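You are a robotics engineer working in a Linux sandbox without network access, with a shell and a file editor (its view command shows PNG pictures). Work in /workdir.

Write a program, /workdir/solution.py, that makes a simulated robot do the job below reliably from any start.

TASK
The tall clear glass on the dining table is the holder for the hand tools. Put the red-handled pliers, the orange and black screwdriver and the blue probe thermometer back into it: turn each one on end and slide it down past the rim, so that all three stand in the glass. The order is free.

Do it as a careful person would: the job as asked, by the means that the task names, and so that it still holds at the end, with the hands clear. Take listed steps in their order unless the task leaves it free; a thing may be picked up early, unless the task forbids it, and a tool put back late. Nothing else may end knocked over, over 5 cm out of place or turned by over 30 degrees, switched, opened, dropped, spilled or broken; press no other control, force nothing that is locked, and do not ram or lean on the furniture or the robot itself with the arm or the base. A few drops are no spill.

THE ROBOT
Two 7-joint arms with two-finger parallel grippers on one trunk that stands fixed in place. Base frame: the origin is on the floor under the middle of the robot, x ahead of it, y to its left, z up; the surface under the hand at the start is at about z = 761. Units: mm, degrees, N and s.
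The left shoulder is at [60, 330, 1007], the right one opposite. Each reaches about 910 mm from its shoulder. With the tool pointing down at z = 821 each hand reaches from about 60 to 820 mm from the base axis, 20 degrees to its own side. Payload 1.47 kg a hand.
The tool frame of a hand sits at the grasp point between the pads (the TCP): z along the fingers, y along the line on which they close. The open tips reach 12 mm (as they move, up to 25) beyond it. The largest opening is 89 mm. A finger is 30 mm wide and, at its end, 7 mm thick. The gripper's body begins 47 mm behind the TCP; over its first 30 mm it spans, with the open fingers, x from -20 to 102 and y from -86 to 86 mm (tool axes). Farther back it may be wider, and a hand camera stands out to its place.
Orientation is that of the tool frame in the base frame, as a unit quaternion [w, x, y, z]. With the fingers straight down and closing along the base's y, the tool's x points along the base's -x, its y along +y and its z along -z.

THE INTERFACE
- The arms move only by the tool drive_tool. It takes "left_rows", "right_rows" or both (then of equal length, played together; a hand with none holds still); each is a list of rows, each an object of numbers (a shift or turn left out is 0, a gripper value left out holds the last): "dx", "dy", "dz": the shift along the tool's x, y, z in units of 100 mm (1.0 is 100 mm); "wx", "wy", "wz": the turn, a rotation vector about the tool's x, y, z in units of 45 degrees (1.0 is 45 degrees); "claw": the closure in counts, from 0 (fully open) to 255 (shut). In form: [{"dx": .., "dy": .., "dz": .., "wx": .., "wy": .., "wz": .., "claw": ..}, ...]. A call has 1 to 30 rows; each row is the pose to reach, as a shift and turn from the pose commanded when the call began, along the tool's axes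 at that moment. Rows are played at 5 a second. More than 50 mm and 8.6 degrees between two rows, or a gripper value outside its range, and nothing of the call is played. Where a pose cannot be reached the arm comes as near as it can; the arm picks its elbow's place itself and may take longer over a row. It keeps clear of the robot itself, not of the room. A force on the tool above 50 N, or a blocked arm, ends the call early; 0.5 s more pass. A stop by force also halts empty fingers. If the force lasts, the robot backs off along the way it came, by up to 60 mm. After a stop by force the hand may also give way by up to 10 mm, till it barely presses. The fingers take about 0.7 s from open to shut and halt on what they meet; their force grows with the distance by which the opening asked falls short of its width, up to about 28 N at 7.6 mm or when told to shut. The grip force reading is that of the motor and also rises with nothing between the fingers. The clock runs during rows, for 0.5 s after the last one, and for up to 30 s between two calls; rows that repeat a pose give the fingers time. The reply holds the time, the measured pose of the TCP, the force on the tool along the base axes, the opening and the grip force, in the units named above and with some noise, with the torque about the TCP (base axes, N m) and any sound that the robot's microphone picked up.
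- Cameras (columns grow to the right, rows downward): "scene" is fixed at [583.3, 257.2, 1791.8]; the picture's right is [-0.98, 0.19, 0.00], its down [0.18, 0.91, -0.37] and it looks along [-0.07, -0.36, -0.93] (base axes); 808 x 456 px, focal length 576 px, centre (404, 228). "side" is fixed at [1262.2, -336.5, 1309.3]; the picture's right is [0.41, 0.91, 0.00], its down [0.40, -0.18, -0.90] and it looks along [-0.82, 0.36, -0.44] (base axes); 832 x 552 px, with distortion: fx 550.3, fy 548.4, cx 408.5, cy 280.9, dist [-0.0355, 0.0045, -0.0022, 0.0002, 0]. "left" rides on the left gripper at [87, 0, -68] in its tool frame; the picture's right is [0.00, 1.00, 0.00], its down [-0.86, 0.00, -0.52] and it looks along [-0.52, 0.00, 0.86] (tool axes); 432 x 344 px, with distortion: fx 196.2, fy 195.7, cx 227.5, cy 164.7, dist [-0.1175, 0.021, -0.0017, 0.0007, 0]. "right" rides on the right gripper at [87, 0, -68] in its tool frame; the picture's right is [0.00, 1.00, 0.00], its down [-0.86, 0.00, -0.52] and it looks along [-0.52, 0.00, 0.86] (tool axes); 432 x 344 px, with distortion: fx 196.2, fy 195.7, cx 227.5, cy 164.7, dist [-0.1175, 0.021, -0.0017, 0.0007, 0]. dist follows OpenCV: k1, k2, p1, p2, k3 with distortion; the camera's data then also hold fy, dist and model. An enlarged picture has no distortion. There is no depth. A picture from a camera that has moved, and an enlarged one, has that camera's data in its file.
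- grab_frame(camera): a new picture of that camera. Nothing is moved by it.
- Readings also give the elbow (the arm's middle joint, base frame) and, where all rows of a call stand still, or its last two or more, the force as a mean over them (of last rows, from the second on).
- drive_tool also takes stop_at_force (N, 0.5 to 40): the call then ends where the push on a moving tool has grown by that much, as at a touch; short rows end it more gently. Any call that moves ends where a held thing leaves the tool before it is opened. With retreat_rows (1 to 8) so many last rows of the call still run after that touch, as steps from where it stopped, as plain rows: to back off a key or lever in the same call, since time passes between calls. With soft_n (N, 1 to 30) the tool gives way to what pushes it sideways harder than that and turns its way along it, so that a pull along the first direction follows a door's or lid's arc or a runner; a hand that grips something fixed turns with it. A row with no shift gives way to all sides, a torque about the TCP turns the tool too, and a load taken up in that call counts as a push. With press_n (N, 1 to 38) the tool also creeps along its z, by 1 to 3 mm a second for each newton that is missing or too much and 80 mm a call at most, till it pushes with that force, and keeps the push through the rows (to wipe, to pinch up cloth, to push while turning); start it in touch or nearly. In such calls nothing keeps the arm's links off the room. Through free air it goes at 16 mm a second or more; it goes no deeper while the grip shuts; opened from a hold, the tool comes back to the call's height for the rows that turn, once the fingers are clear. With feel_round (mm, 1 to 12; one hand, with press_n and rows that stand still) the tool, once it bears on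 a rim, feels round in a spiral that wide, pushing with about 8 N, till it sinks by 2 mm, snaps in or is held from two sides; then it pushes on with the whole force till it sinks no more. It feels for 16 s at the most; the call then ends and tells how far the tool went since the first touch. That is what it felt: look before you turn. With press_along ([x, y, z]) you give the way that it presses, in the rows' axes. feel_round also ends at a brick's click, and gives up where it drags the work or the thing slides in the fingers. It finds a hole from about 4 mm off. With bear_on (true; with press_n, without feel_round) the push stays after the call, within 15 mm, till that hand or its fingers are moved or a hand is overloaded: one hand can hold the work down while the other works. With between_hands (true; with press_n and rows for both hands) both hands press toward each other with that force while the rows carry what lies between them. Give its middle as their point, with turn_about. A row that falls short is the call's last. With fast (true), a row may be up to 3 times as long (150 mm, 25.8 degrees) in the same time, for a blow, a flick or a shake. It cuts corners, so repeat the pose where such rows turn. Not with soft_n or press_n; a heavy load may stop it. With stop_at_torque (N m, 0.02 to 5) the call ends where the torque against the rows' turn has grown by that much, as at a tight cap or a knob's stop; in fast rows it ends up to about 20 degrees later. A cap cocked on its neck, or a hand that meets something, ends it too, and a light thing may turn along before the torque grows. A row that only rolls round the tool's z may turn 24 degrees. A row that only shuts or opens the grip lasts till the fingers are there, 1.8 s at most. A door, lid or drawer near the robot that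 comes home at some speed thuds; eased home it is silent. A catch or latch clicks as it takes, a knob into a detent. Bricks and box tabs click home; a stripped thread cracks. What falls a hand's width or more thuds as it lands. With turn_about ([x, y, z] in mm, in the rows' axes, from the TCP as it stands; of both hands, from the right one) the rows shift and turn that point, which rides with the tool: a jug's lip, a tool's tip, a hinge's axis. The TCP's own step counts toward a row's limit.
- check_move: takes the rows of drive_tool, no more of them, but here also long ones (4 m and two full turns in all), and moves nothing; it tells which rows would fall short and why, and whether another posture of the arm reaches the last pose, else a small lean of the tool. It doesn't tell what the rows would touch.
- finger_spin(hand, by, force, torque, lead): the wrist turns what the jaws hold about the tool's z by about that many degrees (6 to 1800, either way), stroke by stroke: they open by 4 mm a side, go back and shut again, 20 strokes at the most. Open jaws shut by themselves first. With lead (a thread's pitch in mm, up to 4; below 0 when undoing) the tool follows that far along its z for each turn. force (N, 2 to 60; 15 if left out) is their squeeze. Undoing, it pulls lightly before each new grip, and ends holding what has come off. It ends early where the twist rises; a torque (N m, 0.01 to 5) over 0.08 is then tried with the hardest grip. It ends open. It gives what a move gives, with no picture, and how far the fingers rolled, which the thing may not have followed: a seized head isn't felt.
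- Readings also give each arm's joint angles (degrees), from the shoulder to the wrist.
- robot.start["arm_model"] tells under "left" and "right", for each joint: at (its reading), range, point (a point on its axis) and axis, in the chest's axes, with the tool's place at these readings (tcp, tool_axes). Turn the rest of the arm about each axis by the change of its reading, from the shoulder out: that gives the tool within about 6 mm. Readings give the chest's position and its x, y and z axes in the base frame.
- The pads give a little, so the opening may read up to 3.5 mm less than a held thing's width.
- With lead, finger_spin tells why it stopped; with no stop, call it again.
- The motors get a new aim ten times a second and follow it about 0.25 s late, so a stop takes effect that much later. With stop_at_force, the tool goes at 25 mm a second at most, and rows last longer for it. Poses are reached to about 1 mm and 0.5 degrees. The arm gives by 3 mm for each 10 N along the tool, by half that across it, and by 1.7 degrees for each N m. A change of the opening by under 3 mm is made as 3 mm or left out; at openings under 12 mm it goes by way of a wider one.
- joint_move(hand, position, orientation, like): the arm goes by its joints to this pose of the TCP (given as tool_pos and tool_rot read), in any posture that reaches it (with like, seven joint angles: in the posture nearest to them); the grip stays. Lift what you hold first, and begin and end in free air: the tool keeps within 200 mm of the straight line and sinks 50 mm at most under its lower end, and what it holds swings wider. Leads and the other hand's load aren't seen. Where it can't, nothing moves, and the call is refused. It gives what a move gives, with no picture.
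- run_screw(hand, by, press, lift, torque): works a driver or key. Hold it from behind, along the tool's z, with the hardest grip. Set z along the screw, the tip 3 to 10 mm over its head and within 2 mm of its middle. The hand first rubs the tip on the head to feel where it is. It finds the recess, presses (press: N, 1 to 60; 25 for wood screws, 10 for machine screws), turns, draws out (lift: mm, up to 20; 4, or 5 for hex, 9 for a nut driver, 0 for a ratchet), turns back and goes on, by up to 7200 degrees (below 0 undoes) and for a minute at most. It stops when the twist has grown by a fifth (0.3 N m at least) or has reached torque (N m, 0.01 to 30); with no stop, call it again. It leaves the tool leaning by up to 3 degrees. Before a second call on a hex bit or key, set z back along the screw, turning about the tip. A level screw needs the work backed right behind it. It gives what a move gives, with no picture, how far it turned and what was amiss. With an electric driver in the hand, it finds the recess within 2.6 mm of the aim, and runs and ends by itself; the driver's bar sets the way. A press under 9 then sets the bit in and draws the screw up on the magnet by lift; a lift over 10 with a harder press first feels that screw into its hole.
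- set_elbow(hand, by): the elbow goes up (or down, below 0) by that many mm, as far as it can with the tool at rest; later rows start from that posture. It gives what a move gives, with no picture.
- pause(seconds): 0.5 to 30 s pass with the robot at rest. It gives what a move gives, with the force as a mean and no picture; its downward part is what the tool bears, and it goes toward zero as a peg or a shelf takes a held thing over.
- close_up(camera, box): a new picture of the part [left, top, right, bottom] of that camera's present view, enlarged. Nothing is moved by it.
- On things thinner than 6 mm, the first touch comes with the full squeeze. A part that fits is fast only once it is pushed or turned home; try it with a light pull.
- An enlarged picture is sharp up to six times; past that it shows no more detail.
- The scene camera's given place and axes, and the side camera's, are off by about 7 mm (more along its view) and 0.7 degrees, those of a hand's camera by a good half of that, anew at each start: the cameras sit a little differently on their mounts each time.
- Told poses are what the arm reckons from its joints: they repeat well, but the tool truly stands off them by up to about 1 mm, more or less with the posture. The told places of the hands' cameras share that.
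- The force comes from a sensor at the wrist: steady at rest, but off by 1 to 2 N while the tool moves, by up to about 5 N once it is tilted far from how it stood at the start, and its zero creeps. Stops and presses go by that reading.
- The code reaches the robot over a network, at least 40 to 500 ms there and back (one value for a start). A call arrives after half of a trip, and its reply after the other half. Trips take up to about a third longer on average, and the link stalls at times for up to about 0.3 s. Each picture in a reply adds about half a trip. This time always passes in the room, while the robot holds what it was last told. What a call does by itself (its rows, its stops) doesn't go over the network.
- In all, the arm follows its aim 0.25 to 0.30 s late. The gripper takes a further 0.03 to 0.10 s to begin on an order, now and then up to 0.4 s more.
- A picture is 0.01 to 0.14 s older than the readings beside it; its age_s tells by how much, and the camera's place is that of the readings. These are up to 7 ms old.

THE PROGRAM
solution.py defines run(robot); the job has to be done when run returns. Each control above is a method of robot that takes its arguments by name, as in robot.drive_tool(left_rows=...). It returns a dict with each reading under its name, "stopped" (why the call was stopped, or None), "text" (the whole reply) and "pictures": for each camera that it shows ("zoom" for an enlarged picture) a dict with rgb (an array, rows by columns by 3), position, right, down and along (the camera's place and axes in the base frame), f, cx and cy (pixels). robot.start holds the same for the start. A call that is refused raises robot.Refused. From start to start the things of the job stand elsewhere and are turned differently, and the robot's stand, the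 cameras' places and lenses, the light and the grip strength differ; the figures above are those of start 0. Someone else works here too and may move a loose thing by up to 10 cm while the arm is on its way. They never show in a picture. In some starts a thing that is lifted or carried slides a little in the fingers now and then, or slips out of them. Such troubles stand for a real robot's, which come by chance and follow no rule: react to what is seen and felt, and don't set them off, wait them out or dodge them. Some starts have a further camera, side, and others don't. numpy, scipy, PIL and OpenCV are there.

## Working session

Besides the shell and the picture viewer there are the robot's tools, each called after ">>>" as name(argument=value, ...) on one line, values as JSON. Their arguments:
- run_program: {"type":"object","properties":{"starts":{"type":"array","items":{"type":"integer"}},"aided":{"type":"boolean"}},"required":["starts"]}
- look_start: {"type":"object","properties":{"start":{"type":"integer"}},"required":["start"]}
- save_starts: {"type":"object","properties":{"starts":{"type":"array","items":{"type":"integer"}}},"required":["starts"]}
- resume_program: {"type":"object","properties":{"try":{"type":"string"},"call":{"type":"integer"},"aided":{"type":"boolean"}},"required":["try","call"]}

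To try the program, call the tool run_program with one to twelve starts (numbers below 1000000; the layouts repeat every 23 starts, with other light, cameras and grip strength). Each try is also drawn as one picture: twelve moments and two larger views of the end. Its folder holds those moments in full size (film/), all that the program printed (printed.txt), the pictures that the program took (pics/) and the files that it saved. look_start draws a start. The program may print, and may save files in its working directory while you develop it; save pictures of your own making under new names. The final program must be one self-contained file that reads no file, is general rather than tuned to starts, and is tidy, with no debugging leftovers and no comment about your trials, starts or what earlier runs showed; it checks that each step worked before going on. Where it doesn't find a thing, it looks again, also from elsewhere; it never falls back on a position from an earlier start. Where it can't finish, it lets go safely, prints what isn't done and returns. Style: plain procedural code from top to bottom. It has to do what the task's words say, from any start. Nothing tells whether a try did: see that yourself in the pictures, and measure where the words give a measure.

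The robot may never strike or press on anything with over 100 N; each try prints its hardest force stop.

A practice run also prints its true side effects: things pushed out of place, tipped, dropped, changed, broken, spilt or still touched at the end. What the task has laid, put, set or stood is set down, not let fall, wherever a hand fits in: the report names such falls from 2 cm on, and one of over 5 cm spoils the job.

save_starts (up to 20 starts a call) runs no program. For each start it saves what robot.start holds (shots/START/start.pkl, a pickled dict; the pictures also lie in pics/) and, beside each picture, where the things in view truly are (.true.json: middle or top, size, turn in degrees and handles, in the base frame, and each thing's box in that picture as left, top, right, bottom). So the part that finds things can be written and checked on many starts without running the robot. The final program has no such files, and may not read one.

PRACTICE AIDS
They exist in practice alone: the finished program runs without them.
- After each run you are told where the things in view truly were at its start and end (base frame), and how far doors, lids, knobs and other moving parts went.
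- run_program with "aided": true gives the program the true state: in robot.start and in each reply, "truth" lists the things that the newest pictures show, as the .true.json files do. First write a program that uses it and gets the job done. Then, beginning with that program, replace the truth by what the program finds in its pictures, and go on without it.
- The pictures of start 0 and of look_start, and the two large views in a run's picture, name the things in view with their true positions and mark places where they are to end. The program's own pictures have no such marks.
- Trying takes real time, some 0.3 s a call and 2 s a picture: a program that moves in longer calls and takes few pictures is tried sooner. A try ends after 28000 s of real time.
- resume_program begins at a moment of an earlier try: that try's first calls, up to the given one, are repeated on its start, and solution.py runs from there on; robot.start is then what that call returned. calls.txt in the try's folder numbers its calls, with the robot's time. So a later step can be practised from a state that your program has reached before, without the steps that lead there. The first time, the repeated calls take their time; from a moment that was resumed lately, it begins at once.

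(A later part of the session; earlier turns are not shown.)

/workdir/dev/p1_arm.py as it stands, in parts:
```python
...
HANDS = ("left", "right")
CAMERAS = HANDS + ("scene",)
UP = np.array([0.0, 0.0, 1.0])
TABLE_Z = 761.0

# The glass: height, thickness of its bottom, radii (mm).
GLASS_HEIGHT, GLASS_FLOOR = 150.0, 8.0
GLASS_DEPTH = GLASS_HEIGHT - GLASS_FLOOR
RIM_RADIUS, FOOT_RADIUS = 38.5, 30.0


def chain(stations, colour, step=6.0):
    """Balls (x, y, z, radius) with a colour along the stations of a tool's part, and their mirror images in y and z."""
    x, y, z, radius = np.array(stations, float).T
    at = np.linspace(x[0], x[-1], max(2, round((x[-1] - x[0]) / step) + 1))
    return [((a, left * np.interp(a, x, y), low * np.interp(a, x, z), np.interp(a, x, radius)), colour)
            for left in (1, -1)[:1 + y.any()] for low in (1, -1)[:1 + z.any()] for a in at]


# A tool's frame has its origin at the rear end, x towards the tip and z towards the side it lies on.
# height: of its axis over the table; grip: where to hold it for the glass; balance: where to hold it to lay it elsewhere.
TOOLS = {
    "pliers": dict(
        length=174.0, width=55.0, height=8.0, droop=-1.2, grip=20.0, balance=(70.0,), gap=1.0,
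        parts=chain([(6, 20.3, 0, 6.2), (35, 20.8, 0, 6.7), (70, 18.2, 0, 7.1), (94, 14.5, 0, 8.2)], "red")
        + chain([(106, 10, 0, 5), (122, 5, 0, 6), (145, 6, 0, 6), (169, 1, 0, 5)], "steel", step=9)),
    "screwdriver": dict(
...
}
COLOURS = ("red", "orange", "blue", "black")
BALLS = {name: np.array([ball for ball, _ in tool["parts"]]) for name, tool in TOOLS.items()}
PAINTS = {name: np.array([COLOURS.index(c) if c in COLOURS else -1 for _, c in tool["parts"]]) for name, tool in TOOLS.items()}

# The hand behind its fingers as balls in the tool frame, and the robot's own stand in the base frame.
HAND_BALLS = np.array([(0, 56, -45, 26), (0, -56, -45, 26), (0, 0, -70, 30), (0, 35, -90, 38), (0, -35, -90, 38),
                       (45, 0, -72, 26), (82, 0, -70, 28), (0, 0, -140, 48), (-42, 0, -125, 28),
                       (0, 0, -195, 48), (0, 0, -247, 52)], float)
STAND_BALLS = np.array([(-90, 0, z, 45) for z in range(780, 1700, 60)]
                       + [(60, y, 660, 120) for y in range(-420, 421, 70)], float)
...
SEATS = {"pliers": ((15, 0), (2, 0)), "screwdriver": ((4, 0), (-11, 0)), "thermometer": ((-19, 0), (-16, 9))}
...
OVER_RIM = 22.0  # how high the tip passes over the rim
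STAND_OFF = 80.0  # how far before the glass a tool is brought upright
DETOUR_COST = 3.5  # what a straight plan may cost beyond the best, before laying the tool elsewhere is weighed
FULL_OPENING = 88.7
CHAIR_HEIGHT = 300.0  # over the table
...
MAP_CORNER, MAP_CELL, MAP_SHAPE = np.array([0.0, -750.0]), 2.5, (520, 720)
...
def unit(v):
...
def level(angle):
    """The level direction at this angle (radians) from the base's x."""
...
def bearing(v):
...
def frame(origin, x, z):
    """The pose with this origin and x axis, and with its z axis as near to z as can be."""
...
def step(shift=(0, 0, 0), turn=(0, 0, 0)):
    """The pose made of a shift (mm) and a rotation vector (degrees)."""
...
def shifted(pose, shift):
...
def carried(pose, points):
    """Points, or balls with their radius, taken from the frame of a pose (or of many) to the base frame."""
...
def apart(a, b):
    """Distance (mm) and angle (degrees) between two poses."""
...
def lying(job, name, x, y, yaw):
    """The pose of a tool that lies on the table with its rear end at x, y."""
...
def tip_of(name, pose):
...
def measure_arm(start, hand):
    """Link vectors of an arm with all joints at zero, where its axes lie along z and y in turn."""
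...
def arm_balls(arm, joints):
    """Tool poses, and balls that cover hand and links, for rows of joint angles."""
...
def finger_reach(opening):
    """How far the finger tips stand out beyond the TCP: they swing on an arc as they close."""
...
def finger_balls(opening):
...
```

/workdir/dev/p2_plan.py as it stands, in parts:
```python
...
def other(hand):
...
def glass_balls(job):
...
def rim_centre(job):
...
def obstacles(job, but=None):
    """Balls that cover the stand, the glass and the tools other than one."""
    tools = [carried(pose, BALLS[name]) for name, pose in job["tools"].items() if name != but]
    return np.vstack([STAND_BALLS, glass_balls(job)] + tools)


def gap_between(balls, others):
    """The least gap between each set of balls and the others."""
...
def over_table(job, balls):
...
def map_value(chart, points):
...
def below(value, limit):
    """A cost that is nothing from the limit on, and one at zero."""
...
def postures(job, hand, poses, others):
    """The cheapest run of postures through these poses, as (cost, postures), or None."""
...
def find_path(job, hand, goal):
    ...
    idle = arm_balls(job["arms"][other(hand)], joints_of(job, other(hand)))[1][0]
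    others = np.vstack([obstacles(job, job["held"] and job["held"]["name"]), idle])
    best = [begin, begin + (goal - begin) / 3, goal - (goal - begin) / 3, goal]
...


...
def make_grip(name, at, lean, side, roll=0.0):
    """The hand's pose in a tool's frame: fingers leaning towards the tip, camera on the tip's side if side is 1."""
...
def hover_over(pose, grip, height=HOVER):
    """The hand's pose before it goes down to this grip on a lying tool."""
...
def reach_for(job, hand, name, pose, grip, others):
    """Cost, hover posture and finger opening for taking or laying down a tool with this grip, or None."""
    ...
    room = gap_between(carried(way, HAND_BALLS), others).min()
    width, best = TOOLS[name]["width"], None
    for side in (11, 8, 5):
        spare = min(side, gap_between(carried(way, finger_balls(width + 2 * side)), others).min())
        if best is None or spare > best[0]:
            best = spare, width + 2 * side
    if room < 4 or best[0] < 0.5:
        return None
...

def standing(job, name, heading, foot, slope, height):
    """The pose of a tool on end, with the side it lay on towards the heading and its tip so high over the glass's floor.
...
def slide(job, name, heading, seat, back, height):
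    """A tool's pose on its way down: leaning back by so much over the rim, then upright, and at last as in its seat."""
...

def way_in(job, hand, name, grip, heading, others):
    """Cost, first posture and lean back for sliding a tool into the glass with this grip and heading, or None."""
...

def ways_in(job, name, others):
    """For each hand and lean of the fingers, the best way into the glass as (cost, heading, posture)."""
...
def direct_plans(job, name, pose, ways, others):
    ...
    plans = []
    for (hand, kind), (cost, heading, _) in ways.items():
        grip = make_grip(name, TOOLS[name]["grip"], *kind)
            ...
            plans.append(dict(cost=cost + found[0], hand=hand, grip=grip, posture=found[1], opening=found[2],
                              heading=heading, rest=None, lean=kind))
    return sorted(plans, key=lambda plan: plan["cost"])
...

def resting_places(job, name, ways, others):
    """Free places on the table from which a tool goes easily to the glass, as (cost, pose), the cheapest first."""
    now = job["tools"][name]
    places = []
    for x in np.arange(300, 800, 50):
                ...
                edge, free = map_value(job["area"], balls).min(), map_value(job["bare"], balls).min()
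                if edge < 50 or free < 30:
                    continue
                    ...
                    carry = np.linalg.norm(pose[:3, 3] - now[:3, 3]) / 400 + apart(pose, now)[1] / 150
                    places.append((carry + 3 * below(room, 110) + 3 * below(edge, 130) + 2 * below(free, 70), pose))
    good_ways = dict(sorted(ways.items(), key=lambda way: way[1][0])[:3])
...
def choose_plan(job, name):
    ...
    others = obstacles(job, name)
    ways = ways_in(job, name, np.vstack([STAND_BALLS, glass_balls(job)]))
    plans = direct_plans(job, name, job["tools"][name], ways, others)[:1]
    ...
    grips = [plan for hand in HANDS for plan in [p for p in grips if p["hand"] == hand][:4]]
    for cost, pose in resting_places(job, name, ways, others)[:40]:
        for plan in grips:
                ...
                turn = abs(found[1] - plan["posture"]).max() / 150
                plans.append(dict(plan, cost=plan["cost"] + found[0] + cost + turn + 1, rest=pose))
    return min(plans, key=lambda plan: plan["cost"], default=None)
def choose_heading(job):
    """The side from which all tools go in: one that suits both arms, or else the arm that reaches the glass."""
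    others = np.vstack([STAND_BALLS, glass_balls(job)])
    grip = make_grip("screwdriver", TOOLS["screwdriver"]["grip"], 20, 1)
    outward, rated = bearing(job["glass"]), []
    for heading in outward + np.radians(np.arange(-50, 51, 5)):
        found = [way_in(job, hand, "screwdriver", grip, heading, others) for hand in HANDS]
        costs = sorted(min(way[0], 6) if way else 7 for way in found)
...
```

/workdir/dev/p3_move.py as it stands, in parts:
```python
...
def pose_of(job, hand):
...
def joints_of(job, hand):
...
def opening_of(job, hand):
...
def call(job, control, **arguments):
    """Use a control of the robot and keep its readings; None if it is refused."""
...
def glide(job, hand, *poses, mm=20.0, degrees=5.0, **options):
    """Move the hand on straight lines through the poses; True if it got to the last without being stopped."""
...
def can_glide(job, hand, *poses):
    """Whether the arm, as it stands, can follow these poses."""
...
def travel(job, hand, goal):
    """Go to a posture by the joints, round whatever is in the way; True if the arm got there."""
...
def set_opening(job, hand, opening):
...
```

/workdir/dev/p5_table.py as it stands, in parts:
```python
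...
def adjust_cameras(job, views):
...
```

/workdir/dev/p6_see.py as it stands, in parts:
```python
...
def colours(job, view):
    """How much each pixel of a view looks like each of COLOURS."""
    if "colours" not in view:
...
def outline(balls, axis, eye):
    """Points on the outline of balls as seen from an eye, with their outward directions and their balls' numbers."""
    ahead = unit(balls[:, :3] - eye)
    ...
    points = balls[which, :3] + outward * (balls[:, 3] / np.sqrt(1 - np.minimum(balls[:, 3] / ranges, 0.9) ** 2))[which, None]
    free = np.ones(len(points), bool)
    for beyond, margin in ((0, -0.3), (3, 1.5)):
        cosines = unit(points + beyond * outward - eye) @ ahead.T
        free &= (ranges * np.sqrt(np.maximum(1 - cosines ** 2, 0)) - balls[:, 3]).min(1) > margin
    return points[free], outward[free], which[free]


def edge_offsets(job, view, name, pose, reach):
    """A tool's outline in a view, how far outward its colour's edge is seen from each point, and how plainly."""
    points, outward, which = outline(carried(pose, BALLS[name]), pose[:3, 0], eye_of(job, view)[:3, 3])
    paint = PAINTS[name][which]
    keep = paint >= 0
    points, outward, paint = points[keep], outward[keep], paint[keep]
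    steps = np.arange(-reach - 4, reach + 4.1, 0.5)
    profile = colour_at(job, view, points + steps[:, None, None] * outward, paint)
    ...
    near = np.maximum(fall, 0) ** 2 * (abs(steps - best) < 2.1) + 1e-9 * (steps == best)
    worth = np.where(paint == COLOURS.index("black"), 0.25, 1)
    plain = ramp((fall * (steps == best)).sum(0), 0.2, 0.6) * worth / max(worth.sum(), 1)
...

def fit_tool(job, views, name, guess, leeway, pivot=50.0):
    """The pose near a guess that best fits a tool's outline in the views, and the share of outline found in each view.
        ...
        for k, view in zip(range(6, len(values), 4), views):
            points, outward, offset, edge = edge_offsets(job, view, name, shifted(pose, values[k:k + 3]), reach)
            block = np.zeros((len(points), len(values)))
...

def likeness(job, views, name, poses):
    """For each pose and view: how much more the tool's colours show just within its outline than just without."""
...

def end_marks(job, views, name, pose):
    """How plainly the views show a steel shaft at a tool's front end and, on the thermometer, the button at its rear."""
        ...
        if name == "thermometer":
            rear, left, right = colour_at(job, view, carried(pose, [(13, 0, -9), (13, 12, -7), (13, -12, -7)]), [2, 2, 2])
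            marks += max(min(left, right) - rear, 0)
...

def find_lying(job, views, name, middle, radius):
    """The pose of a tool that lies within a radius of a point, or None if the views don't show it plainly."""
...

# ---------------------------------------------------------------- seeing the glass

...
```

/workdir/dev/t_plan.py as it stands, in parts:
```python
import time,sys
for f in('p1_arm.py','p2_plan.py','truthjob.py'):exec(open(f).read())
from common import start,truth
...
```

View /workdir/m0.png

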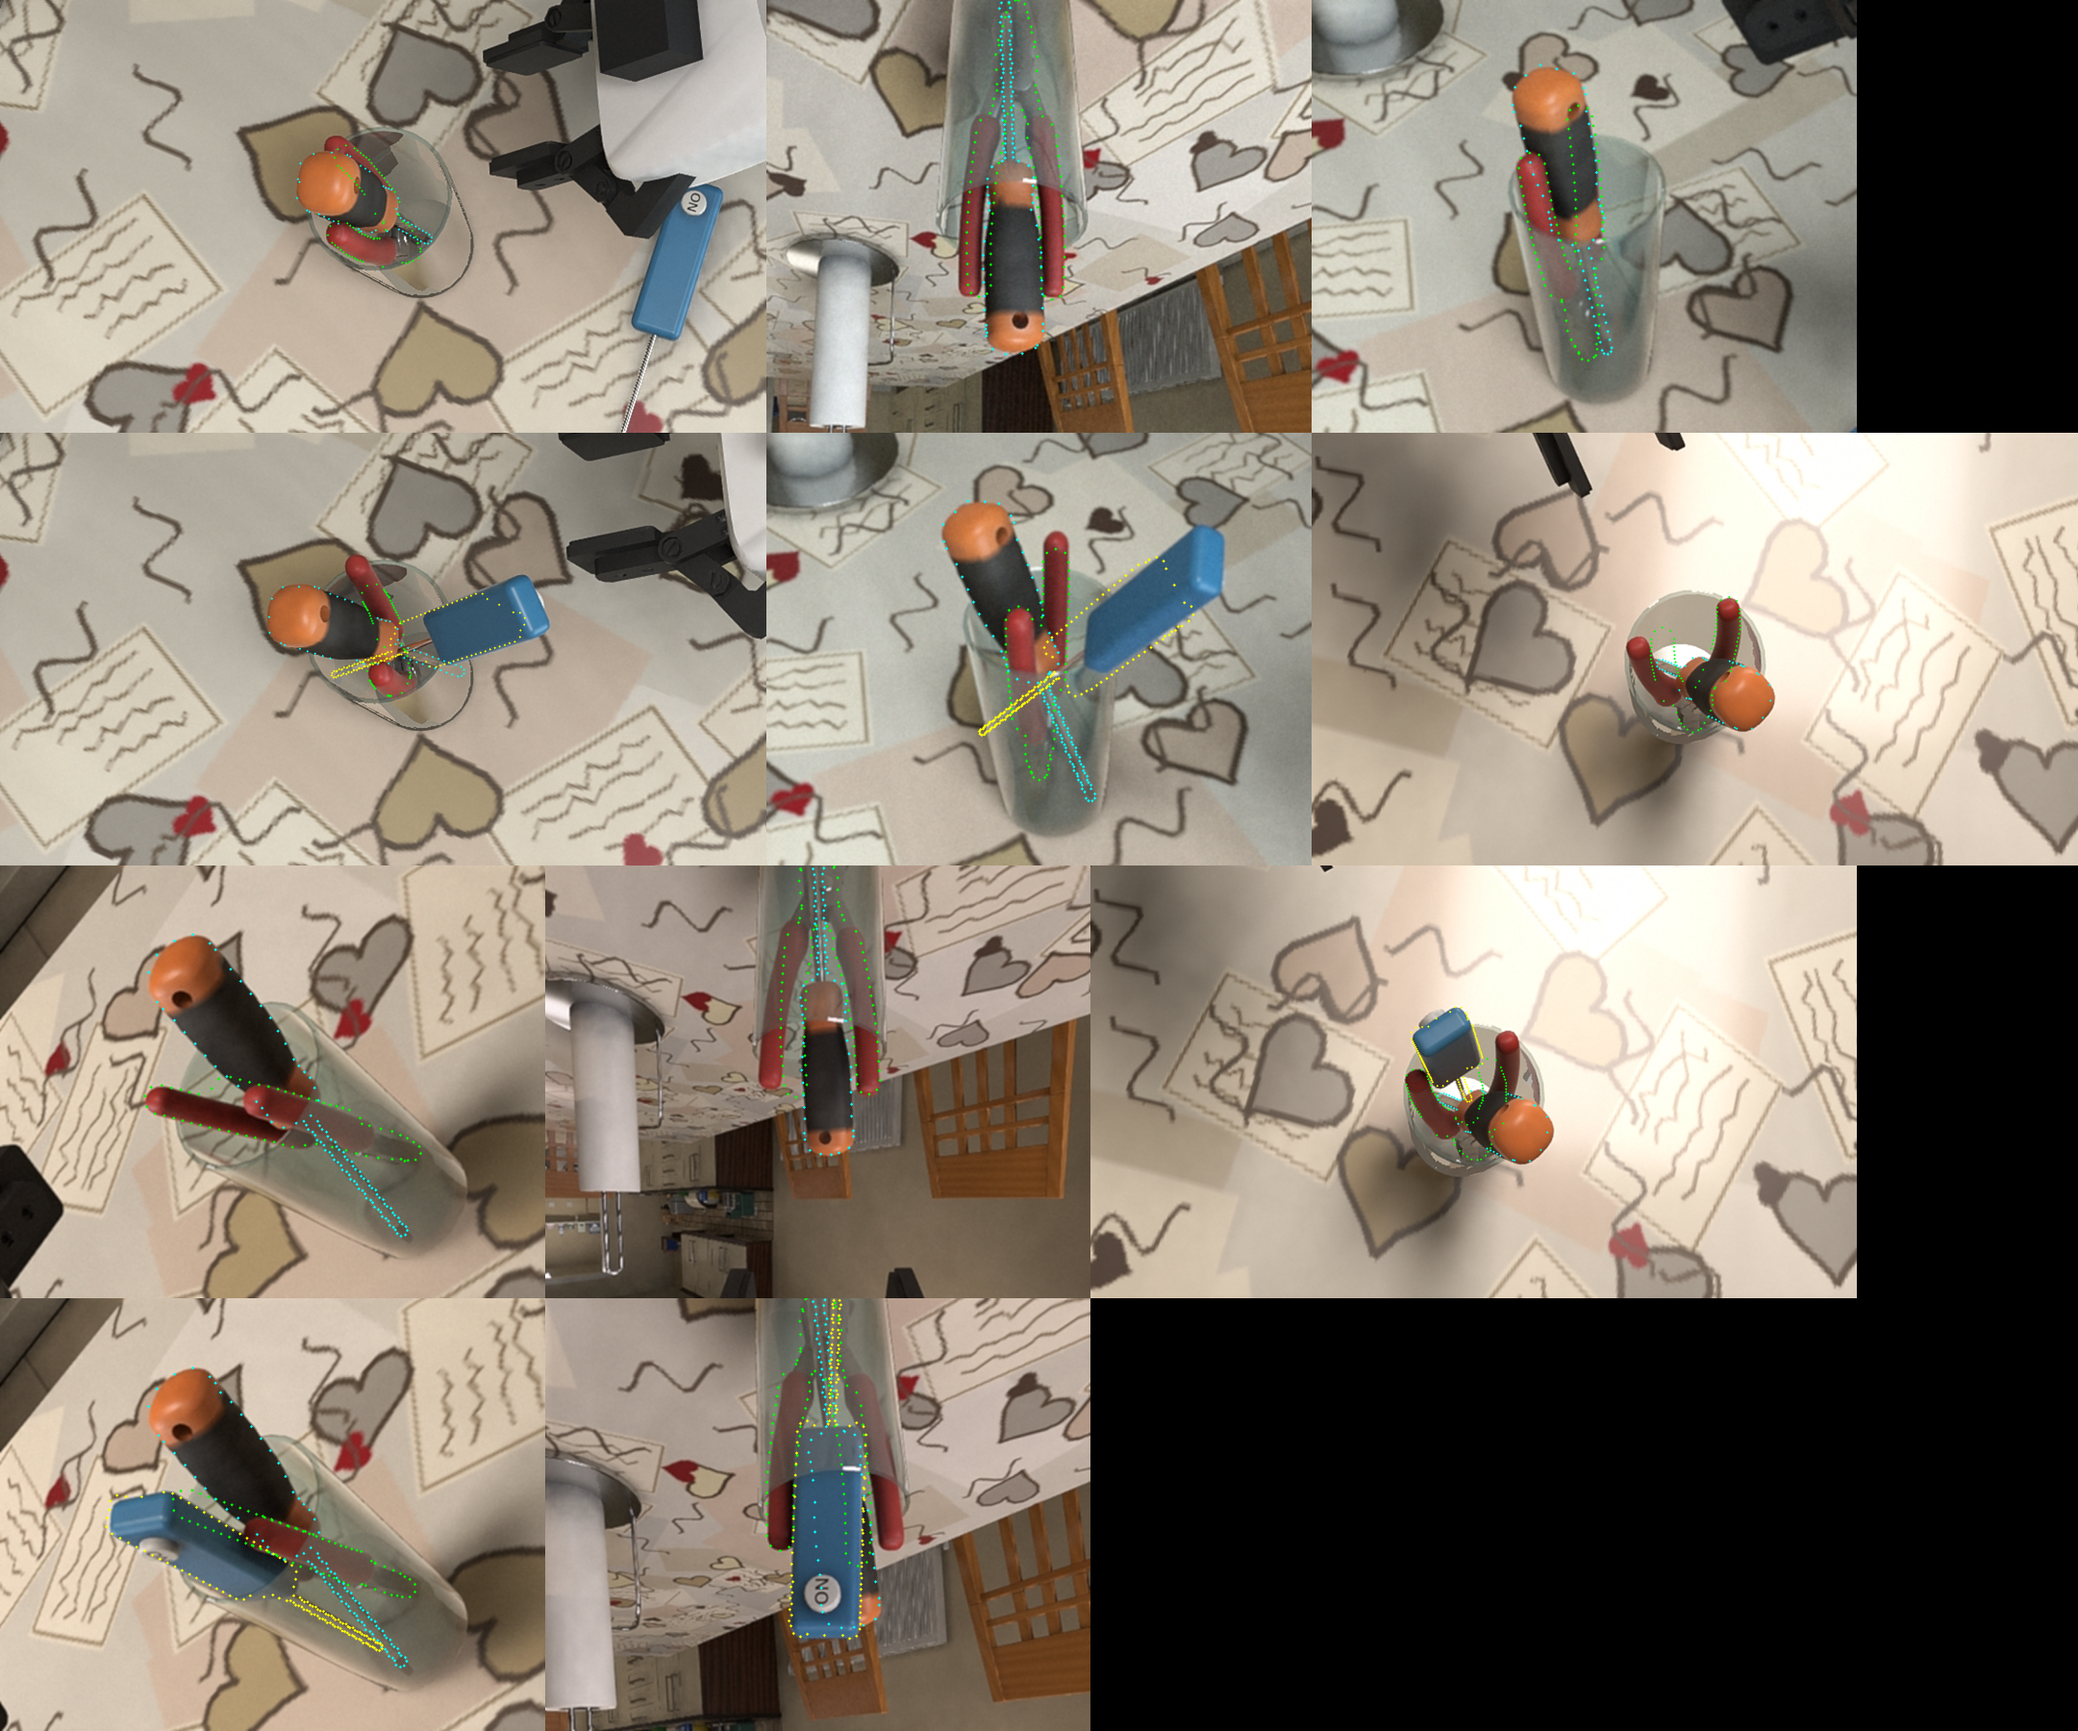

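```bash
cd /workdir/dev && cp -r /workdir/dev /workdir/dev_bak1 && python3 - <<'E'
s=open('p1_arm.py').read()
a=s.index('COLOURS = (');b=s.index('# The hand behind')
s=s[:a]+'''BALLS = {name: np.array([ball[:4] for ball in tool["parts"]]) for name, tool in TOOLS.items()}

# The shapes that each tool can take, as balls with their colour: the pliers' handles swing apart about their hinge.
SHAPES = {name: [np.array(tool["parts"])] for name, tool in TOOLS.items()}
SHAPES["pliers"] = [np.array([(x, y + np.sign(y) * spread * abs(1 - x / 131), *rest) for x, y, *rest in TOOLS["pliers"]["parts"]])
                    for spread in (0, 4, 8, 12)]

'''+s[b:]
s=s.replace('''    return [((a, left * np.interp(a, x, y), low * np.interp(a, x, z), np.interp(a, x, radius)), colour)
''','''    return [(a, left * np.interp(a, x, y), low * np.interp(a, x, z), np.interp(a, x, radius), colour)
''')
s=s.replace('"""Balls (x, y, z, radius) with a colour along the stations','"""Balls (x, y, z, radius, colour) along the stations')
for c in ('red','orange','blue','black','steel'): s=s.replace(f'"{c}"',c.upper())
s=s.replace('''RIM_RADIUS, FOOT_RADIUS = 38.5, 30.0
''','''RIM_RADIUS, FOOT_RADIUS, GLASS_WALL = 38.5, 30.0, 3.5

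RED, ORANGE, BLUE, BLACK, STEEL = range(5)
''')
s=s.replace('''# The glass: height, thickness of its bottom, radii (mm).''','''# The glass: height, thickness of its bottom, outer radii and thickness of its wall (mm).''')
s=s.replace('''# height: of its axis over the table; grip: where to hold it for the glass; balance: where to hold it to lay it elsewhere.''',
'''# height, droop: of its axis as it lies; gap: between the finger tips and the table as it is taken;
# grip: where along it to hold it for the glass; balance: where to hold it to lay it elsewhere.''')
open('p1_arm.py','w').write(s)

s=open('p6_see.py').read()
s=s.replace('looks like each of COLOURS','looks red, orange, blue and black')
s=s.replace('''def edge_offsets(job, view, name, pose, reach):''','''def edge_offsets(job, view, shape, pose, reach):''')
s=s.replace('''    points, outward, which = outline(carried(pose, BALLS[name]), pose[:3, 0], eye_of(job, view)[:3, 3])
    paint = PAINTS[name][which]
    keep = paint >= 0
    points, outward, paint = points[keep], outward[keep], paint[keep]
''','''    points, outward, paint = outline(carried(pose, shape), pose[:3, 0], eye_of(job, view)[:3, 3])
''')
s=s.replace('''"""Points on the outline of balls as seen from an eye, with their outward directions and their balls' numbers."""''',
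'''"""Points on the coloured outline of a tool's balls as seen from an eye, with their outward directions and colours."""''')
s=s.replace('''    free = np.ones(len(points), bool)
''','''    free = balls[which, 4] != STEEL
''')
s=s.replace("return points[free], outward[free], which[free]","return points[free], outward[free], balls[which[free], 4].astype(int)")
s=s.replace('COLOURS.index("black")','BLACK')
s=s.replace("def fit_tool(job, views, name, guess","def fit_tool(job, views, shape, guess").replace("edge_offsets(job, view, name, shifted","edge_offsets(job, view, shape, shifted")
a=s.index('def likeness');b=s.index('def end_marks')
s=s[:a]+'''def likeness(job, views, shape, poses):
    """For each pose: how much more the views show a tool's colours just within its outline than just without."""
    points, outward, paint = outline(shape, np.array([1.0, 0, 0]), np.array([50, 0, -1000.0]))
    keep = slice(None, None, 1 + len(points) // 24)
    inner, outer = (carried(poses, (points + k * outward)[keep]) for k in (-5, 7))
    return sum((colour_at(job, view, inner, paint[keep]) - 0.6 * colour_at(job, view, outer, paint[keep])).mean(-1) for view in views)


'''+s[b:]
s=s.replace("[2, 2, 2])","[BLUE] * 3)")
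a=s.index('def find_lying');b=s.index('# ---------------------------------------------------------------- seeing the glass')
s=s[:a]+'''def likely_lying(job, views, name, shape, middle, radius):
    """The roughly best pose for a tool of this shape on the table, within a radius of a point, or None."""
    anchor = shape[len(shape) // 6]
    count = int(radius / 2) + 1
    places = level_grid(middle[:2] - radius, 4.0, (count, count), job["table"] + TOOLS[name]["height"]).reshape(-1, 3)
    places = places[map_value(job["area"], places) > -120]
    if not len(places):
        return None
    colour = sum(colour_at(job, view, places[:, None], [int(anchor[4])])[:, 0] for view in views)
    places = places[np.argsort(-colour)[:min(500, (colour > 0.5 * max(colour.max(), 1)).sum())]]
    if not len(places):
        return None
    turned = np.array([lying(job, name, 0, 0, yaw) for yaw in np.radians(np.arange(0, 360, 8))])
    poses = np.repeat(turned[None], len(places), 0)
    poses[..., :2, 3] += places[:, None, :2] - carried(turned, [anchor])[:, 0, :2]
    poses = poses.reshape(-1, 4, 4)
    return poses[likeness(job, views, shape, poses).argmax()]


def see_lying(job, views, name):
    """Look for a tool on the table, near where it was last seen or else anywhere, and note it; True if it shows plainly."""
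    last = job["tools"].get(name)
    region = (job["middle"], 800) if last is None else (carried(last, [(50, 0, 0)])[0], 180)
    rated = []
    for shape in SHAPES[name]:
        guesses = [] if last is None else [(0.1, lying(job, name, *last[:2, 3], bearing(last[:3, 0])))]
        best = likely_lying(job, views, name, shape, *region)
        if best is not None:
            guesses += [(0, best), (0, lying(job, name, *carried(best, [(101, 0, 0)])[0, :2], bearing(-best[:3, 0])))]
        for bonus, guess in guesses:
            pose, shares = fit_tool(job, views, shape, guess, (20, 20, 1, 2, 1, 20))
            rated.append((shares.sum() + 0.5 * end_marks(job, views, name, pose) + bonus, shares.max(), pose, shape))
        if rated and max(option[1] for option in rated) > 0.85:
            break
    _, share, pose, shape = max(rated, key=lambda option: option[0], default=(0, 0, None, None))
    job["dbg"] = share  # DBG
    if share > 0.45:
        job["tools"][name], job["shapes"][name] = lying(job, name, *pose[:2, 3], bearing(pose[:3, 0])), shape
    return share > 0.45


def see_standing(job, views, name):
    """Look for a tool in the glass and note it; True if it is seen to stand on the glass's floor."""
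    chance = np.random.default_rng(0)
    poses = [job["tools"][name]] if name in job["standing"] else []
    while len(poses) < 1200:
        foot, at_rim = (radius * np.sqrt(chance.random()) * level(chance.uniform(0, 2 * np.pi))[:2] for radius in (24, 26))
        poses.append(standing(job, name, job["heading"] + chance.normal(0, 0.7), foot, (at_rim - foot) / GLASS_DEPTH, 0))
    fits = []
    for shape in SHAPES[name][:3]:
        for k in [0, *np.argsort(-likeness(job, views, shape, np.array(poses)))[:3]]:
            fits.append((*fit_tool(job, views, shape, poses[k], (6, 8, 8, 20, 6, 6)), shape))
    pose, shares, shape = max(fits, key=lambda fit: fit[1].sum())
    tip = tip_of(name, pose) - rim_centre(job) + GLASS_DEPTH * UP
    job["dbg"] = np.int32(tip), np.int32(100 * shares)  # DBG
    stands = shares.sum() > 0.6 and np.linalg.norm(tip[:2]) < 40 and abs(tip[2]) < 12
    if stands:
        job["tools"][name], job["shapes"][name] = pose, shape
    return stands


def see_held(job, views):
    """Measure how the held tool sits in the fingers, where it can slide and swing; True if it shows plainly."""
    held = job["held"]
    hand, shape = pose_of(job, held["hand"]), SHAPES[held["name"]][0]
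    pads = finger_reach(opening_of(job, held["hand"])) - 8
    poses = np.array([hand @ step((x, 0, pads), (0, swing, 0)) @ step((0, 0, z - pads)) @ held["in_hand"]
                      for swing in range(-72, 73, 6) for x in range(-24, 25, 6) for z in (-6, 0, 6, 12)])
    fits = []
    for guess in (hand @ held["in_hand"], poses[likeness(job, views, shape, poses).argmax()]):
        pivot = (np.linalg.inv(guess) @ hand @ [0, 0, pads, 1])[0]
        fits.append(fit_tool(job, views, shape, guess, (10, 1.5, 5, 3, 12, 2), pivot))
    pose, shares = fits[0] if fits[0][1].sum() > fits[1][1].sum() - 0.1 else fits[1]
    job["dbg"] = np.int32(100 * shares)  # DBG
    if shares.max() > 0.45:
        held["in_hand"] = np.linalg.inv(hand) @ pose
    return shares.max() > 0.45


'''+s[b:]
s+='''

def see_glass(job, views, guess, radius):
    """Look for the glass within a radius of a guess and note its place; True if it shows plainly."""
    place, fits = fit_glass(job, views, guess, radius)
    job["dbg"] = np.int32(100 * fits)  # DBG
    plain = fits.max() > 0.55 or np.sort(fits)[-2:].sum() > (0.62 if radius < 10 else 0.8)
    if plain:
        for name in job["standing"]:
            job["tools"][name] = shifted(job["tools"][name], [*(place - job["glass"]), 0])
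        job["glass"] = place
    return plain
'''
open('p6_see.py','w').write(s)

s=open('p2_plan.py').read()
s=s.replace('''    tools = [carried(pose, BALLS[name]) for name, pose in job["tools"].items() if name != but]
    return np.vstack([STAND_BALLS, glass_balls(job)] + tools)
''','''    return np.vstack([STAND_BALLS, glass_balls(job)] + [tool_balls(job, name) for name in job["tools"] if name != but])


def tool_balls(job, name):
    return carried(job["tools"][name], job["shapes"][name][:, :4])
''')
s=s.replace('''obstacles(job, job["held"] and job["held"]["name"]), idle]''','''obstacles(job), idle]''')
s=s.replace('''    width, best = TOOLS[name]["width"], None
    for side in (11, 8, 5):
        spare = min(side, gap_between(carried(way, finger_balls(width + 2 * side)), others).min())
        if best is None or spare > best[0]:
            best = spare, width + 2 * side
''','''    width, best = 2 * (job["shapes"][name][:, 1] + job["shapes"][name][:, 3]).max(), None
    for side in np.minimum((11, 8, 5), (FULL_OPENING - width) / 2):
        spare = min(side, gap_between(carried(way, finger_balls(width + 2 * side)), others).min())
        if best is None or spare > best[0]:
            best = spare, width + 2 * side
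''')
a=s.index('def way_in');b=s.index('def ways_in')
s=s[:a]+'''def pass_height(job, heading):
    """How high over the glass's floor a tip must come in, to clear the rim and the tools that lean this way."""
    balls = np.vstack([np.zeros((0, 4))] + [tool_balls(job, name) for name in job["standing"]])
    aside = balls[:, :3] - rim_centre(job)
    in_way = (aside @ level(heading) - balls[:, 3] < -18) & (abs(aside @ level(heading + np.pi / 2)) - balls[:, 3] < 25)
    return GLASS_DEPTH + max([OVER_RIM, *(aside[in_way, 2] + balls[in_way, 3] + 12)])


def way_in(job, hand, name, grip, heading, seat):
    """Cost, first posture and lean back for sliding a tool into the glass with this grip and heading, or None."""
    others, ways = np.vstack([STAND_BALLS, glass_balls(job)]), []
    for back in (0.0, 0.15):
        down, half, above = (slide(job, name, heading, seat, back, h) @ grip for h in (0, 90, pass_height(job, heading)))
        found = postures(job, hand, [down, half, above, shifted(above, -STAND_OFF * level(heading))], others)
        if found:
            ways.append((found[0] + 4 * back, found[1][-1], back))
            if found[0] < 1.5:
                break
    return min(ways, key=lambda way: way[0], default=None)


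def from_wall(job, balls):
    """The gap between each ball and the glass's wall, and whether the ball is on the wall's outer side, below the rim."""
    height = balls[..., 2] - job["table"]
    wall = np.interp(height, [0, GLASS_HEIGHT], [FOOT_RADIUS, RIM_RADIUS]) - GLASS_WALL / 2
    inward = wall - np.linalg.norm(balls[..., :2] - job["glass"], axis=-1)
    gap = np.hypot(inward, np.maximum(height - GLASS_HEIGHT + GLASS_WALL / 2, 0)) - GLASS_WALL / 2 - balls[..., 3]
    return gap, (inward < 0) & (height < GLASS_HEIGHT)


def hand_shape(name):
    """Balls that cover the hand as it holds a tool and as it lets go."""
    return np.vstack([HAND_BALLS[:7], finger_balls(TOOLS[name]["width"]), finger_balls(TOOLS[name]["width"] + LET_GO)])


def lowest_height(job, name, grip, heading, seat):
    """How near to the glass's floor the tip gets before the hand comes down on the rim."""
    for height in np.arange(0.0, 60.0):
        if from_wall(job, carried(slide(job, name, heading, seat, 0, height) @ grip, hand_shape(name)))[0].min() > 3.5:
            break
    return height


def choose_seat(job, name, grip, heading, tried):
    """The cost and the seat in which a tool and the hand have most room in the glass, and which is not one already tried."""
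    others = np.vstack([STAND_BALLS[:1]] + [tool_balls(job, inside) for inside in job["standing"]])
    usual, chance = np.array(SEATS[name], float), np.random.default_rng(0)

    def cost(seat):
        poses = np.array([slide(job, name, heading, seat, 0, height) for height in (0, 20, 45)])
        tips = [(*tip_of(name, slide(job, name, heading, seat, 0, height)), 4) for height in range(50, 171, 8)]
        balls = np.vstack([carried(poses, BALLS[name][::2]).reshape(-1, 4), tips])
        gap, outside = from_wall(job, balls)
        crowding = 2 * below(-8 if outside.any() else gap.min(), 4) + below(gap_between(balls, others), 5)
        crowding += below(gap_between(carried(poses[0] @ grip, hand_shape(name)), others), 6)
        again = sum(np.exp(-((seat - old) ** 2).sum() / 80) for old in tried)
        return crowding + (((seat - usual) / [[16], [30]]) ** 2).sum() + 2 * again

    best = (cost(usual), usual)
    for spread in (12, 12, 6, 3):
        seats = best[1] + chance.normal(0, spread, (40, 2, 2))
        best = min([best] + [(cost(seat), seat) for seat in seats], key=lambda option: option[0])
    return best


def choose_entry(job, heading, swings, tried):
    """The best way into the glass for the held tool, as it now sits in the fingers, near this heading; None if there is none."""
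    held = job["held"]
    name, grip = held["name"], np.linalg.inv(held["in_hand"])
    entries = []
    for swing in swings:
        turned = heading + np.radians(swing)
        cost, seat = choose_seat(job, name, grip, turned, tried)
        way, lowest = way_in(job, held["hand"], name, grip, turned, seat), lowest_height(job, name, grip, turned, seat)
        if way and lowest <= LONGEST_DROP:
            entries.append(dict(cost=cost + way[0] + (swing / 16) ** 2, heading=turned, seat=seat, posture=way[1], back=way[2],
                                lowest=lowest, crowding=cost))
    return min(entries, key=lambda entry: entry["cost"], default=None)


'''+s[b:]
s=s.replace("def ways_in(job, name, others):","def ways_in(job, name):").replace("way_in(job, hand, name, grip, heading, others)","way_in(job, hand, name, grip, heading, SEATS[name])")
s=s.replace("ways_in(job, name, np.vstack([STAND_BALLS, glass_balls(job)]))","ways_in(job, name)")
s=s.replace('''way_in(job, hand, "screwdriver", grip, heading, others)''','''way_in(job, hand, "screwdriver", grip, heading, SEATS["screwdriver"])''')
s=s.replace('''    others = np.vstack([STAND_BALLS, glass_balls(job)])
    grip = make_grip("screwdriver"''','''    grip = make_grip("screwdriver"''')
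s=s.replace('''def resting_places(job, name, ways, others):
    """Free places on the table from which a tool goes easily to the glass, as (cost, pose), the cheapest first."""
    now = job["tools"][name]
''','''def resting_places(job, name, now, ways, others):
    """Free places on the table near a tool's pose, from which it goes easily to the glass, as (cost, pose), the cheapest first."""
''')
s=s.replace("resting_places(job, name, ways, others)[:40]","resting_places(job, name, job[\"tools\"][name], ways, others)[:40]")
s=s.replace("if edge < 50 or free < 30:","if edge < 40 or free < 60:").replace("3 * below(edge, 130) + 2 * below(free, 70)","3 * below(edge, 120) + 2 * below(free, 130)")
s=s.replace("    for hand, kind), (cost, heading, _) in","XX")
s=s.replace('''    for (hand, kind), (cost, heading, _) in ways.items():''','''    for (hand, kind), (cost, heading, posture) in ways.items():''')
s=s.replace('''heading=heading, rest=None, lean=kind))''','''heading=heading, rest=None, next=posture, lean=kind))''')
s=s.replace('''+ cost + turn + 1, rest=pose))''','''+ cost + turn + 1, rest=pose, next=found[1]))''')
open('p2_plan.py','w').write(s)
s=open('p1_arm.py').read()
s=s.replace('''DETOUR_COST =''','''LET_GO = 14.0  # by how much the fingers open to let a tool go
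LONGEST_DROP = 15.0  # how far a tool may slide down by itself where the hand can't follow it into the glass
DETOUR_COST =''')
open('p1_arm.py','w').write(s)
E
cat > p4_cam.py <<'E'


# ---------------------------------------------------------------- cameras

def make_view(camera, picture):
    """A picture with its camera's told pose (x right, y down, z ahead) and lens."""
    return dict(camera=camera, rgb=np.asarray(picture["rgb"], np.uint8),
                told=frame(picture["position"], picture["right"], picture["along"]),
                focal=np.array([picture["f"], picture.get("fy", picture["f"])]), centre=np.array([picture["cx"], picture["cy"]]),
                dist=np.array(picture.get("dist", np.zeros(5)), float))


def eye_of(job, view):
    """Where the camera of a view truly stood."""
    return view["told"] @ job["askew"][view["camera"]]


def project(job, view, points):
    """Pixels (column, row) of points; those behind the camera or far aside land outside the picture."""
    eye = eye_of(job, view)
    local = (np.asarray(points, float)[..., :3] - eye[:3, 3]) @ eye[:3, :3]
    x, y = np.moveaxis(local[..., :2] / np.maximum(local[..., 2:], 1e-3), -1, 0)
    k1, k2, p1, p2, k3 = view["dist"]
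    r2 = np.minimum(x * x + y * y, 4)
    radial = 1 + r2 * (k1 + r2 * (k2 + r2 * k3))
    bent = np.stack([x * radial + 2 * p1 * x * y + p2 * (r2 + 2 * x * x),
                     y * radial + p1 * (r2 + 2 * y * y) + 2 * p2 * x * y], -1)
    return np.clip(bent * view["focal"] + view["centre"] - 0.5, -2e4, 2e4)


def on_level(eye, rays, z):
    """Where a camera's rays meet the level z."""
    rays = rays @ eye[:3, :3].T
    return eye[:3, 3] + rays * ((z - eye[2, 3]) / np.minimum(rays[:, 2], -1e-3))[:, None]


def sample(image, pixels):
    """An image's values at pixels of any shape; nothing outside it."""
    flat = np.float32(pixels).reshape(-1, 2)
    rows = np.pad(flat, ((0, 1024 - len(flat) % 1024), (0, 0))).reshape(-1, 1024, 2)
    values = cv2.remap(image, rows, None, cv2.INTER_LINEAR)
    return values.reshape((-1,) + image.shape[2:])[:len(flat)].reshape(pixels.shape[:-1] + image.shape[2:])


def in_picture(view, pixels):
    height, width = view["rgb"].shape[:2]
    return (pixels[..., 0] > 1) & (pixels[..., 0] < width - 2) & (pixels[..., 1] > 1) & (pixels[..., 1] < height - 2)


def box_round(job, camera, balls):
    """The part of a camera's present view that shows these balls, or None if they are mostly out of its sight."""
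    whole = dict(job["first"][camera])
    if camera in HANDS:
        whole["told"] = pose_of(job, camera) @ job["mounts"][camera]
    balls = np.asarray(balls, float)
    pixels = project(job, whole, (balls[:, None, :3] + balls[:, None, 3:] * np.vstack([np.eye(3), -np.eye(3)])).reshape(-1, 3))
    if in_picture(whole, pixels).mean() < 0.4:
        return None
    return [int(v) for v in (*np.maximum(pixels.min(0), 0), *np.minimum(pixels.max(0) + 1, whole["rgb"].shape[1::-1]))]


def look(job, cameras, balls=None):
    """New views from these cameras; if balls are given, enlarged to them, and only from the cameras that have them in sight."""
    views = []
    for camera in cameras:
        box = None if balls is None else box_round(job, camera, balls)
        reply = call(job, "grab_frame", camera=camera) if balls is None else box and call(job, "close_up", camera=camera, box=box)
        if reply:
            views.append(make_view(camera, reply["pictures"]["zoom" if box else camera]))
            dbg_log(job, views[-1])  # DBG
    return views


def hiding(eye, target, balls):
    """How much these balls are in the way of the sight from an eye to a target and round it."""
    sight, towards = target - eye, balls[:, :3] - eye
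    ranges = np.linalg.norm(towards, axis=1)
    off = np.arccos(np.clip(towards @ unit(sight) / ranges, -1, 1)) - np.arcsin(np.minimum(balls[:, 3] / ranges, 1))
    return below(np.maximum(off[ranges < np.linalg.norm(sight) - 60], 0), 0.35).max(initial=0)


def viewpoints(job, hand, eye, target, rolls, keep_off):
    """(cost, posture) for each roll at which a hand's camera can look from eye at a target, with the hand up high."""
    others, ahead, found = np.vstack([obstacles(job), keep_off]), unit(target - eye), []
    for roll in rolls:
        camera = frame(eye, np.cross(ahead, UP), ahead) @ step(turn=(0, 0, roll)) @ step(turn=(-8, 0, 0))
        pose = camera @ np.linalg.inv(job["mounts"][hand])
        balls = carried(pose, np.vstack([HAND_BALLS, finger_balls(FULL_OPENING)]))
        if over_table(job, balls) < CHAIR_HEIGHT or gap_between(balls, others) < 50:
            continue
        reach = postures(job, hand, [pose], others)
        if reach:
            links = arm_balls(job["arms"][hand], reach[1][0])[1][0, len(HAND_BALLS):]
            cost = reach[0] + 3 * below(gap_between(balls, others), 200) + 5 * hiding(eye, target, np.vstack([links, keep_off]))
            found.append((cost, reach[1][0]))
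    return found


def watch(job, hand, target, towards, distance, rolls, keep_off):
    """Take a hand to where its camera sees the target from about this direction and distance; True if it got there."""
    rated = []
    for swing, rise, factor in itertools.product(range(-60, 61, 20), (42, 55, 68), (1.0, 1.25, 1.6)):
        away = np.cos(np.radians(rise)) * level(towards + np.radians(swing)) + np.sin(np.radians(rise)) * UP
        extra = (swing / 35) ** 2 + ((rise - 42) / 30) ** 2 + 2 * (factor - 1)
        for cost, joints in viewpoints(job, hand, target + factor * distance * away, target, rolls, keep_off):
            rated.append((cost + extra + abs(joints - joints_of(job, hand)).max() / 250, joints))
    if opening_of(job, hand) < FULL_OPENING - 10:
        set_opening(job, hand, FULL_OPENING)
    return any(travel(job, hand, joints) for _, joints in sorted(rated, key=lambda option: option[0])[:4])


def arm_at(job, hand, joints=None):
    """Balls that cover an arm in a posture, or as it stands."""
    return arm_balls(job["arms"][hand], joints_of(job, hand) if joints is None else joints)[1][0]


def side_of(hand):
    return 1 if hand == "left" else -1
E
cat > p7_main.py <<'E'


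# ---------------------------------------------------------------- finding things

def set_up(robot):
    """The state of the job: the robot's newest readings, its arms and cameras, and what is known of the table."""
    start = robot.start
    job = dict(robot=robot, now=dict(start), arms={hand: measure_arm(start, hand) for hand in HANDS},
               table=TABLE_Z, glass=None, heading=0.0, tools={}, shapes={}, standing=[], held=None)
    job["first"] = {camera: make_view(camera, start["pictures"][camera]) for camera in CAMERAS}
    job["askew"] = {camera: np.eye(4) for camera in CAMERAS}
    job["white"] = {camera: np.percentile(view["rgb"], 70, axis=(0, 1)) for camera, view in job["first"].items()}
    job["mounts"] = {hand: np.linalg.inv(pose_of(job, hand)) @ job["first"][hand]["told"] for hand in HANDS}
    job["middle"] = np.array([600.0, 0.0, TABLE_Z])
    job["area"] = job["bare"] = job["roaming"] = hull_of([(0, -500), (0, 500), (700, -300), (700, 300)])
    dbg_start(job)  # DBG
    return job


def survey(job, stations):
    """Views of the table from both hands at these stations, and from the scene camera."""
    views = []
    for swing, distance, rolls in stations:
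        for hand in HANDS:
            towards = bearing(job["middle"]) + np.pi - side_of(hand) * np.radians(swing)
            watch(job, hand, job["middle"], towards, distance, rolls, arm_at(job, other(hand)))
            views += look(job, [hand])
    return views + look(job, ["scene"])


def get_bearings(job):
    """Measure the cameras and the table, and find the glass and the tools; True if the glass was found."""
    views = list(job["first"].values())
    for stations in ((), STATIONS[:2], STATIONS[2:]):
        views += survey(job, stations) if stations else []
        cloth = adjust_cameras(job, views)
        near = cloth[np.linalg.norm(cloth[:, :2], axis=1) < 900]
        if len(near) < 30:
            continue
        job["middle"] = (np.percentile(near, 5, axis=0) + np.percentile(near, 95, axis=0)) / 2
        chart_table(job, cloth)
        if stations:
            for view in views:
                view.pop("colours", None)
            for name in TOOLS:
                see_lying(job, views, name)
            if find_glass(job, views) and len(job["tools"]) == len(TOOLS):
                break
    if job["glass"] is None:
        return False
    things = [job["glass"]] + [carried(pose, [(90, 0, 0)])[0, :2] for pose in job["tools"].values()]
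    near = hull_of(things + [arm["shoulder"][:2] for arm in job["arms"].values()]) + 90
    job["roaming"] = np.maximum(near, np.minimum(job["area"], job["bare"] - 40))
    job["heading"] = choose_heading(job)
    return True


def find_glass(job, views):
    """Look closely at the places where these views show the glass's tint; True if it stands at one of them."""
    places = level_grid(MAP_CORNER, 3 * MAP_CELL, tuple(np.array(MAP_SHAPE) // 3), 0).reshape(-1, 3)[:, :2]
    places = places[map_value(job["area"], places) > -40]
    tint = glass_tint(job, [view for view in views if view["camera"] in HANDS], places)
    for _ in range(3):
        guess = places[tint.argmax()]
        close = look(job, CAMERAS, [(*guess, job["table"] + 90, 120)])
        if close and see_glass(job, close, guess, 30):
            return True
        tint[np.linalg.norm(places - guess, axis=1) < 50] = -np.inf
    return False


def follow_glass(job, views):
    """Make sure of the glass's place from these views or, if it isn't there, from wider ones; True if it was found."""
    if views and see_glass(job, views, job["glass"], 7):
        return True
    say(job, "glass not at its place", job.get("dbg"))  # DBG
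    views = look(job, CAMERAS, [(*(rim_centre(job) - 50 * UP), 200)])
    return bool(views) and see_glass(job, views, job["glass"], 115)


def on_table(job):
    """The tools that lie on the table, as far as is known."""
    return [name for name in job["tools"] if name not in job["standing"]]


def check_glass(job):
    """Look at the glass and note how the tools stand in it; the names of those that are seen to stand there."""
    balls = [(*(rim_centre(job) - 20 * UP), 130)]
    views, place = look(job, CAMERAS, balls), job["glass"]
    if not follow_glass(job, views) and not find_glass(job, survey(job, STATIONS[:2])):
        return []
    if np.linalg.norm(job["glass"] - place) > 10 or not views:
        views = look(job, CAMERAS, [(*(rim_centre(job) - 20 * UP), 130)])
    seen = []
    for name in TOOLS:
        if name not in on_table(job):
            if views and see_standing(job, views, name):
                seen.append(name)
            say(job, "stands" if name in seen else "NOT STANDING", name, *job["dbg"])  # DBG
    return seen


def take_stock(job):
    """Make sure of where the glass and each tool are, looking from more and more places as long as a tool is missing."""
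    for stations in ((), STATIONS[:2], STATIONS[2:]):
        views = survey(job, stations) if stations else look(job, CAMERAS)
        for name in on_table(job):
            if not see_lying(job, views, name) and stations:
                del job["tools"][name]
        seen = check_glass(job)
        job["standing"] += [name for name in seen if name not in job["standing"]]
        missing = [name for name in TOOLS if name not in seen and name not in on_table(job)]
        for name in missing:
            if stations or name not in job["standing"]:
                job["standing"] = [inside for inside in job["standing"] if inside != name]
                job["tools"].pop(name, None)
                see_lying(job, views, name)
        if all(name in seen or name in on_table(job) for name in TOOLS):
            return


# ---------------------------------------------------------------- taking a tool up and laying it down

def still_held(job):
    """Whether the fingers are still apart by the held tool's width; if not, the tool counts as lost."""
    held = job["held"]
    if held and opening_of(job, held["hand"]) < 12:
        print(f"The {held['name']} slipped out of the fingers.")
        job["held"] = None
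        call(job, "pause", seconds=1.0)
        back_off(job, held["hand"])
    return job["held"] is not None


def back_off(job, hand):
    """Lift an empty hand clear of what is under it."""
    rise = np.clip(job["table"] + 260 - pose_of(job, hand)[2, 3], 40, 120)
    for height in (rise, rise / 2):
        goal = shifted(pose_of(job, hand), height * UP)
        if can_glide(job, hand, goal):
            return glide(job, hand, goal, mm=10)
    return False


def go_down_to(job, name, plan):
    """Lower the open fingers round a lying tool, looking again on the way; False if it is no longer where it was."""
    hand, grip, planned = plan["hand"], plan["grip"], job["tools"][name]
    for height, mm in ((42, 5.0), (22, 3.0), (0, 1.5), (None, None)):
        views, before = look(job, [hand]), job["tools"][name]
        seen = [other_tool for other_tool in on_table(job) if views and see_lying(job, views, other_tool)]
        dbg_lying(job, name, seen, height)  # DBG
        pose = job["tools"][name]
        shift, turn = apart(pose @ grip, (planned if height == 42 else before) @ grip)
        if name not in seen:
            del job["tools"][name]
            return False
        if shift > (15 if height == 42 else 7) or turn > 7 or not reach_for(job, hand, name, pose, grip, obstacles(job, name)):
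            return False
        if height is None:
            return True
        if height == 42 and not glide(job, hand, hover_over(pose, grip)):
            return False
        if not glide(job, hand, hover_over(pose, grip, height), mm=mm, stop_at_force=3.0):
            if apart(pose_of(job, hand), pose @ grip)[0] > 5:
                return False
            glide(job, hand, shifted(pose_of(job, hand), 1.5 * UP))


def pick_up(job, name, plan):
    """Take a tool off the table; True if it is in the hand."""
    hand = plan["hand"]
    set_opening(job, hand, plan["opening"])
    if not travel(job, hand, plan["posture"]):
        return False
    if go_down_to(job, name, plan):
        width = set_opening(job, hand, 0)
        say(job, "shut", width)  # DBG
        if abs(width - TOOLS[name]["width"]) < 7:
            del job["tools"][name]
            job["held"] = dict(name=name, hand=hand, in_hand=np.linalg.inv(plan["grip"]))
            job["shapes"][name] = SHAPES[name][0]
            glide(job, hand, shifted(pose_of(job, hand), hover_over(job["lay"], plan["grip"])[:3, 3]), mm=10)
            return check_hold(job) is not None
        set_opening(job, hand, plan["opening"])
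    glide(job, hand, shifted(pose_of(job, hand), max(job["table"] + 100 - pose_of(job, hand)[2, 3], 0) * UP), mm=10)
    return False
E
```

```text
(no output)
```

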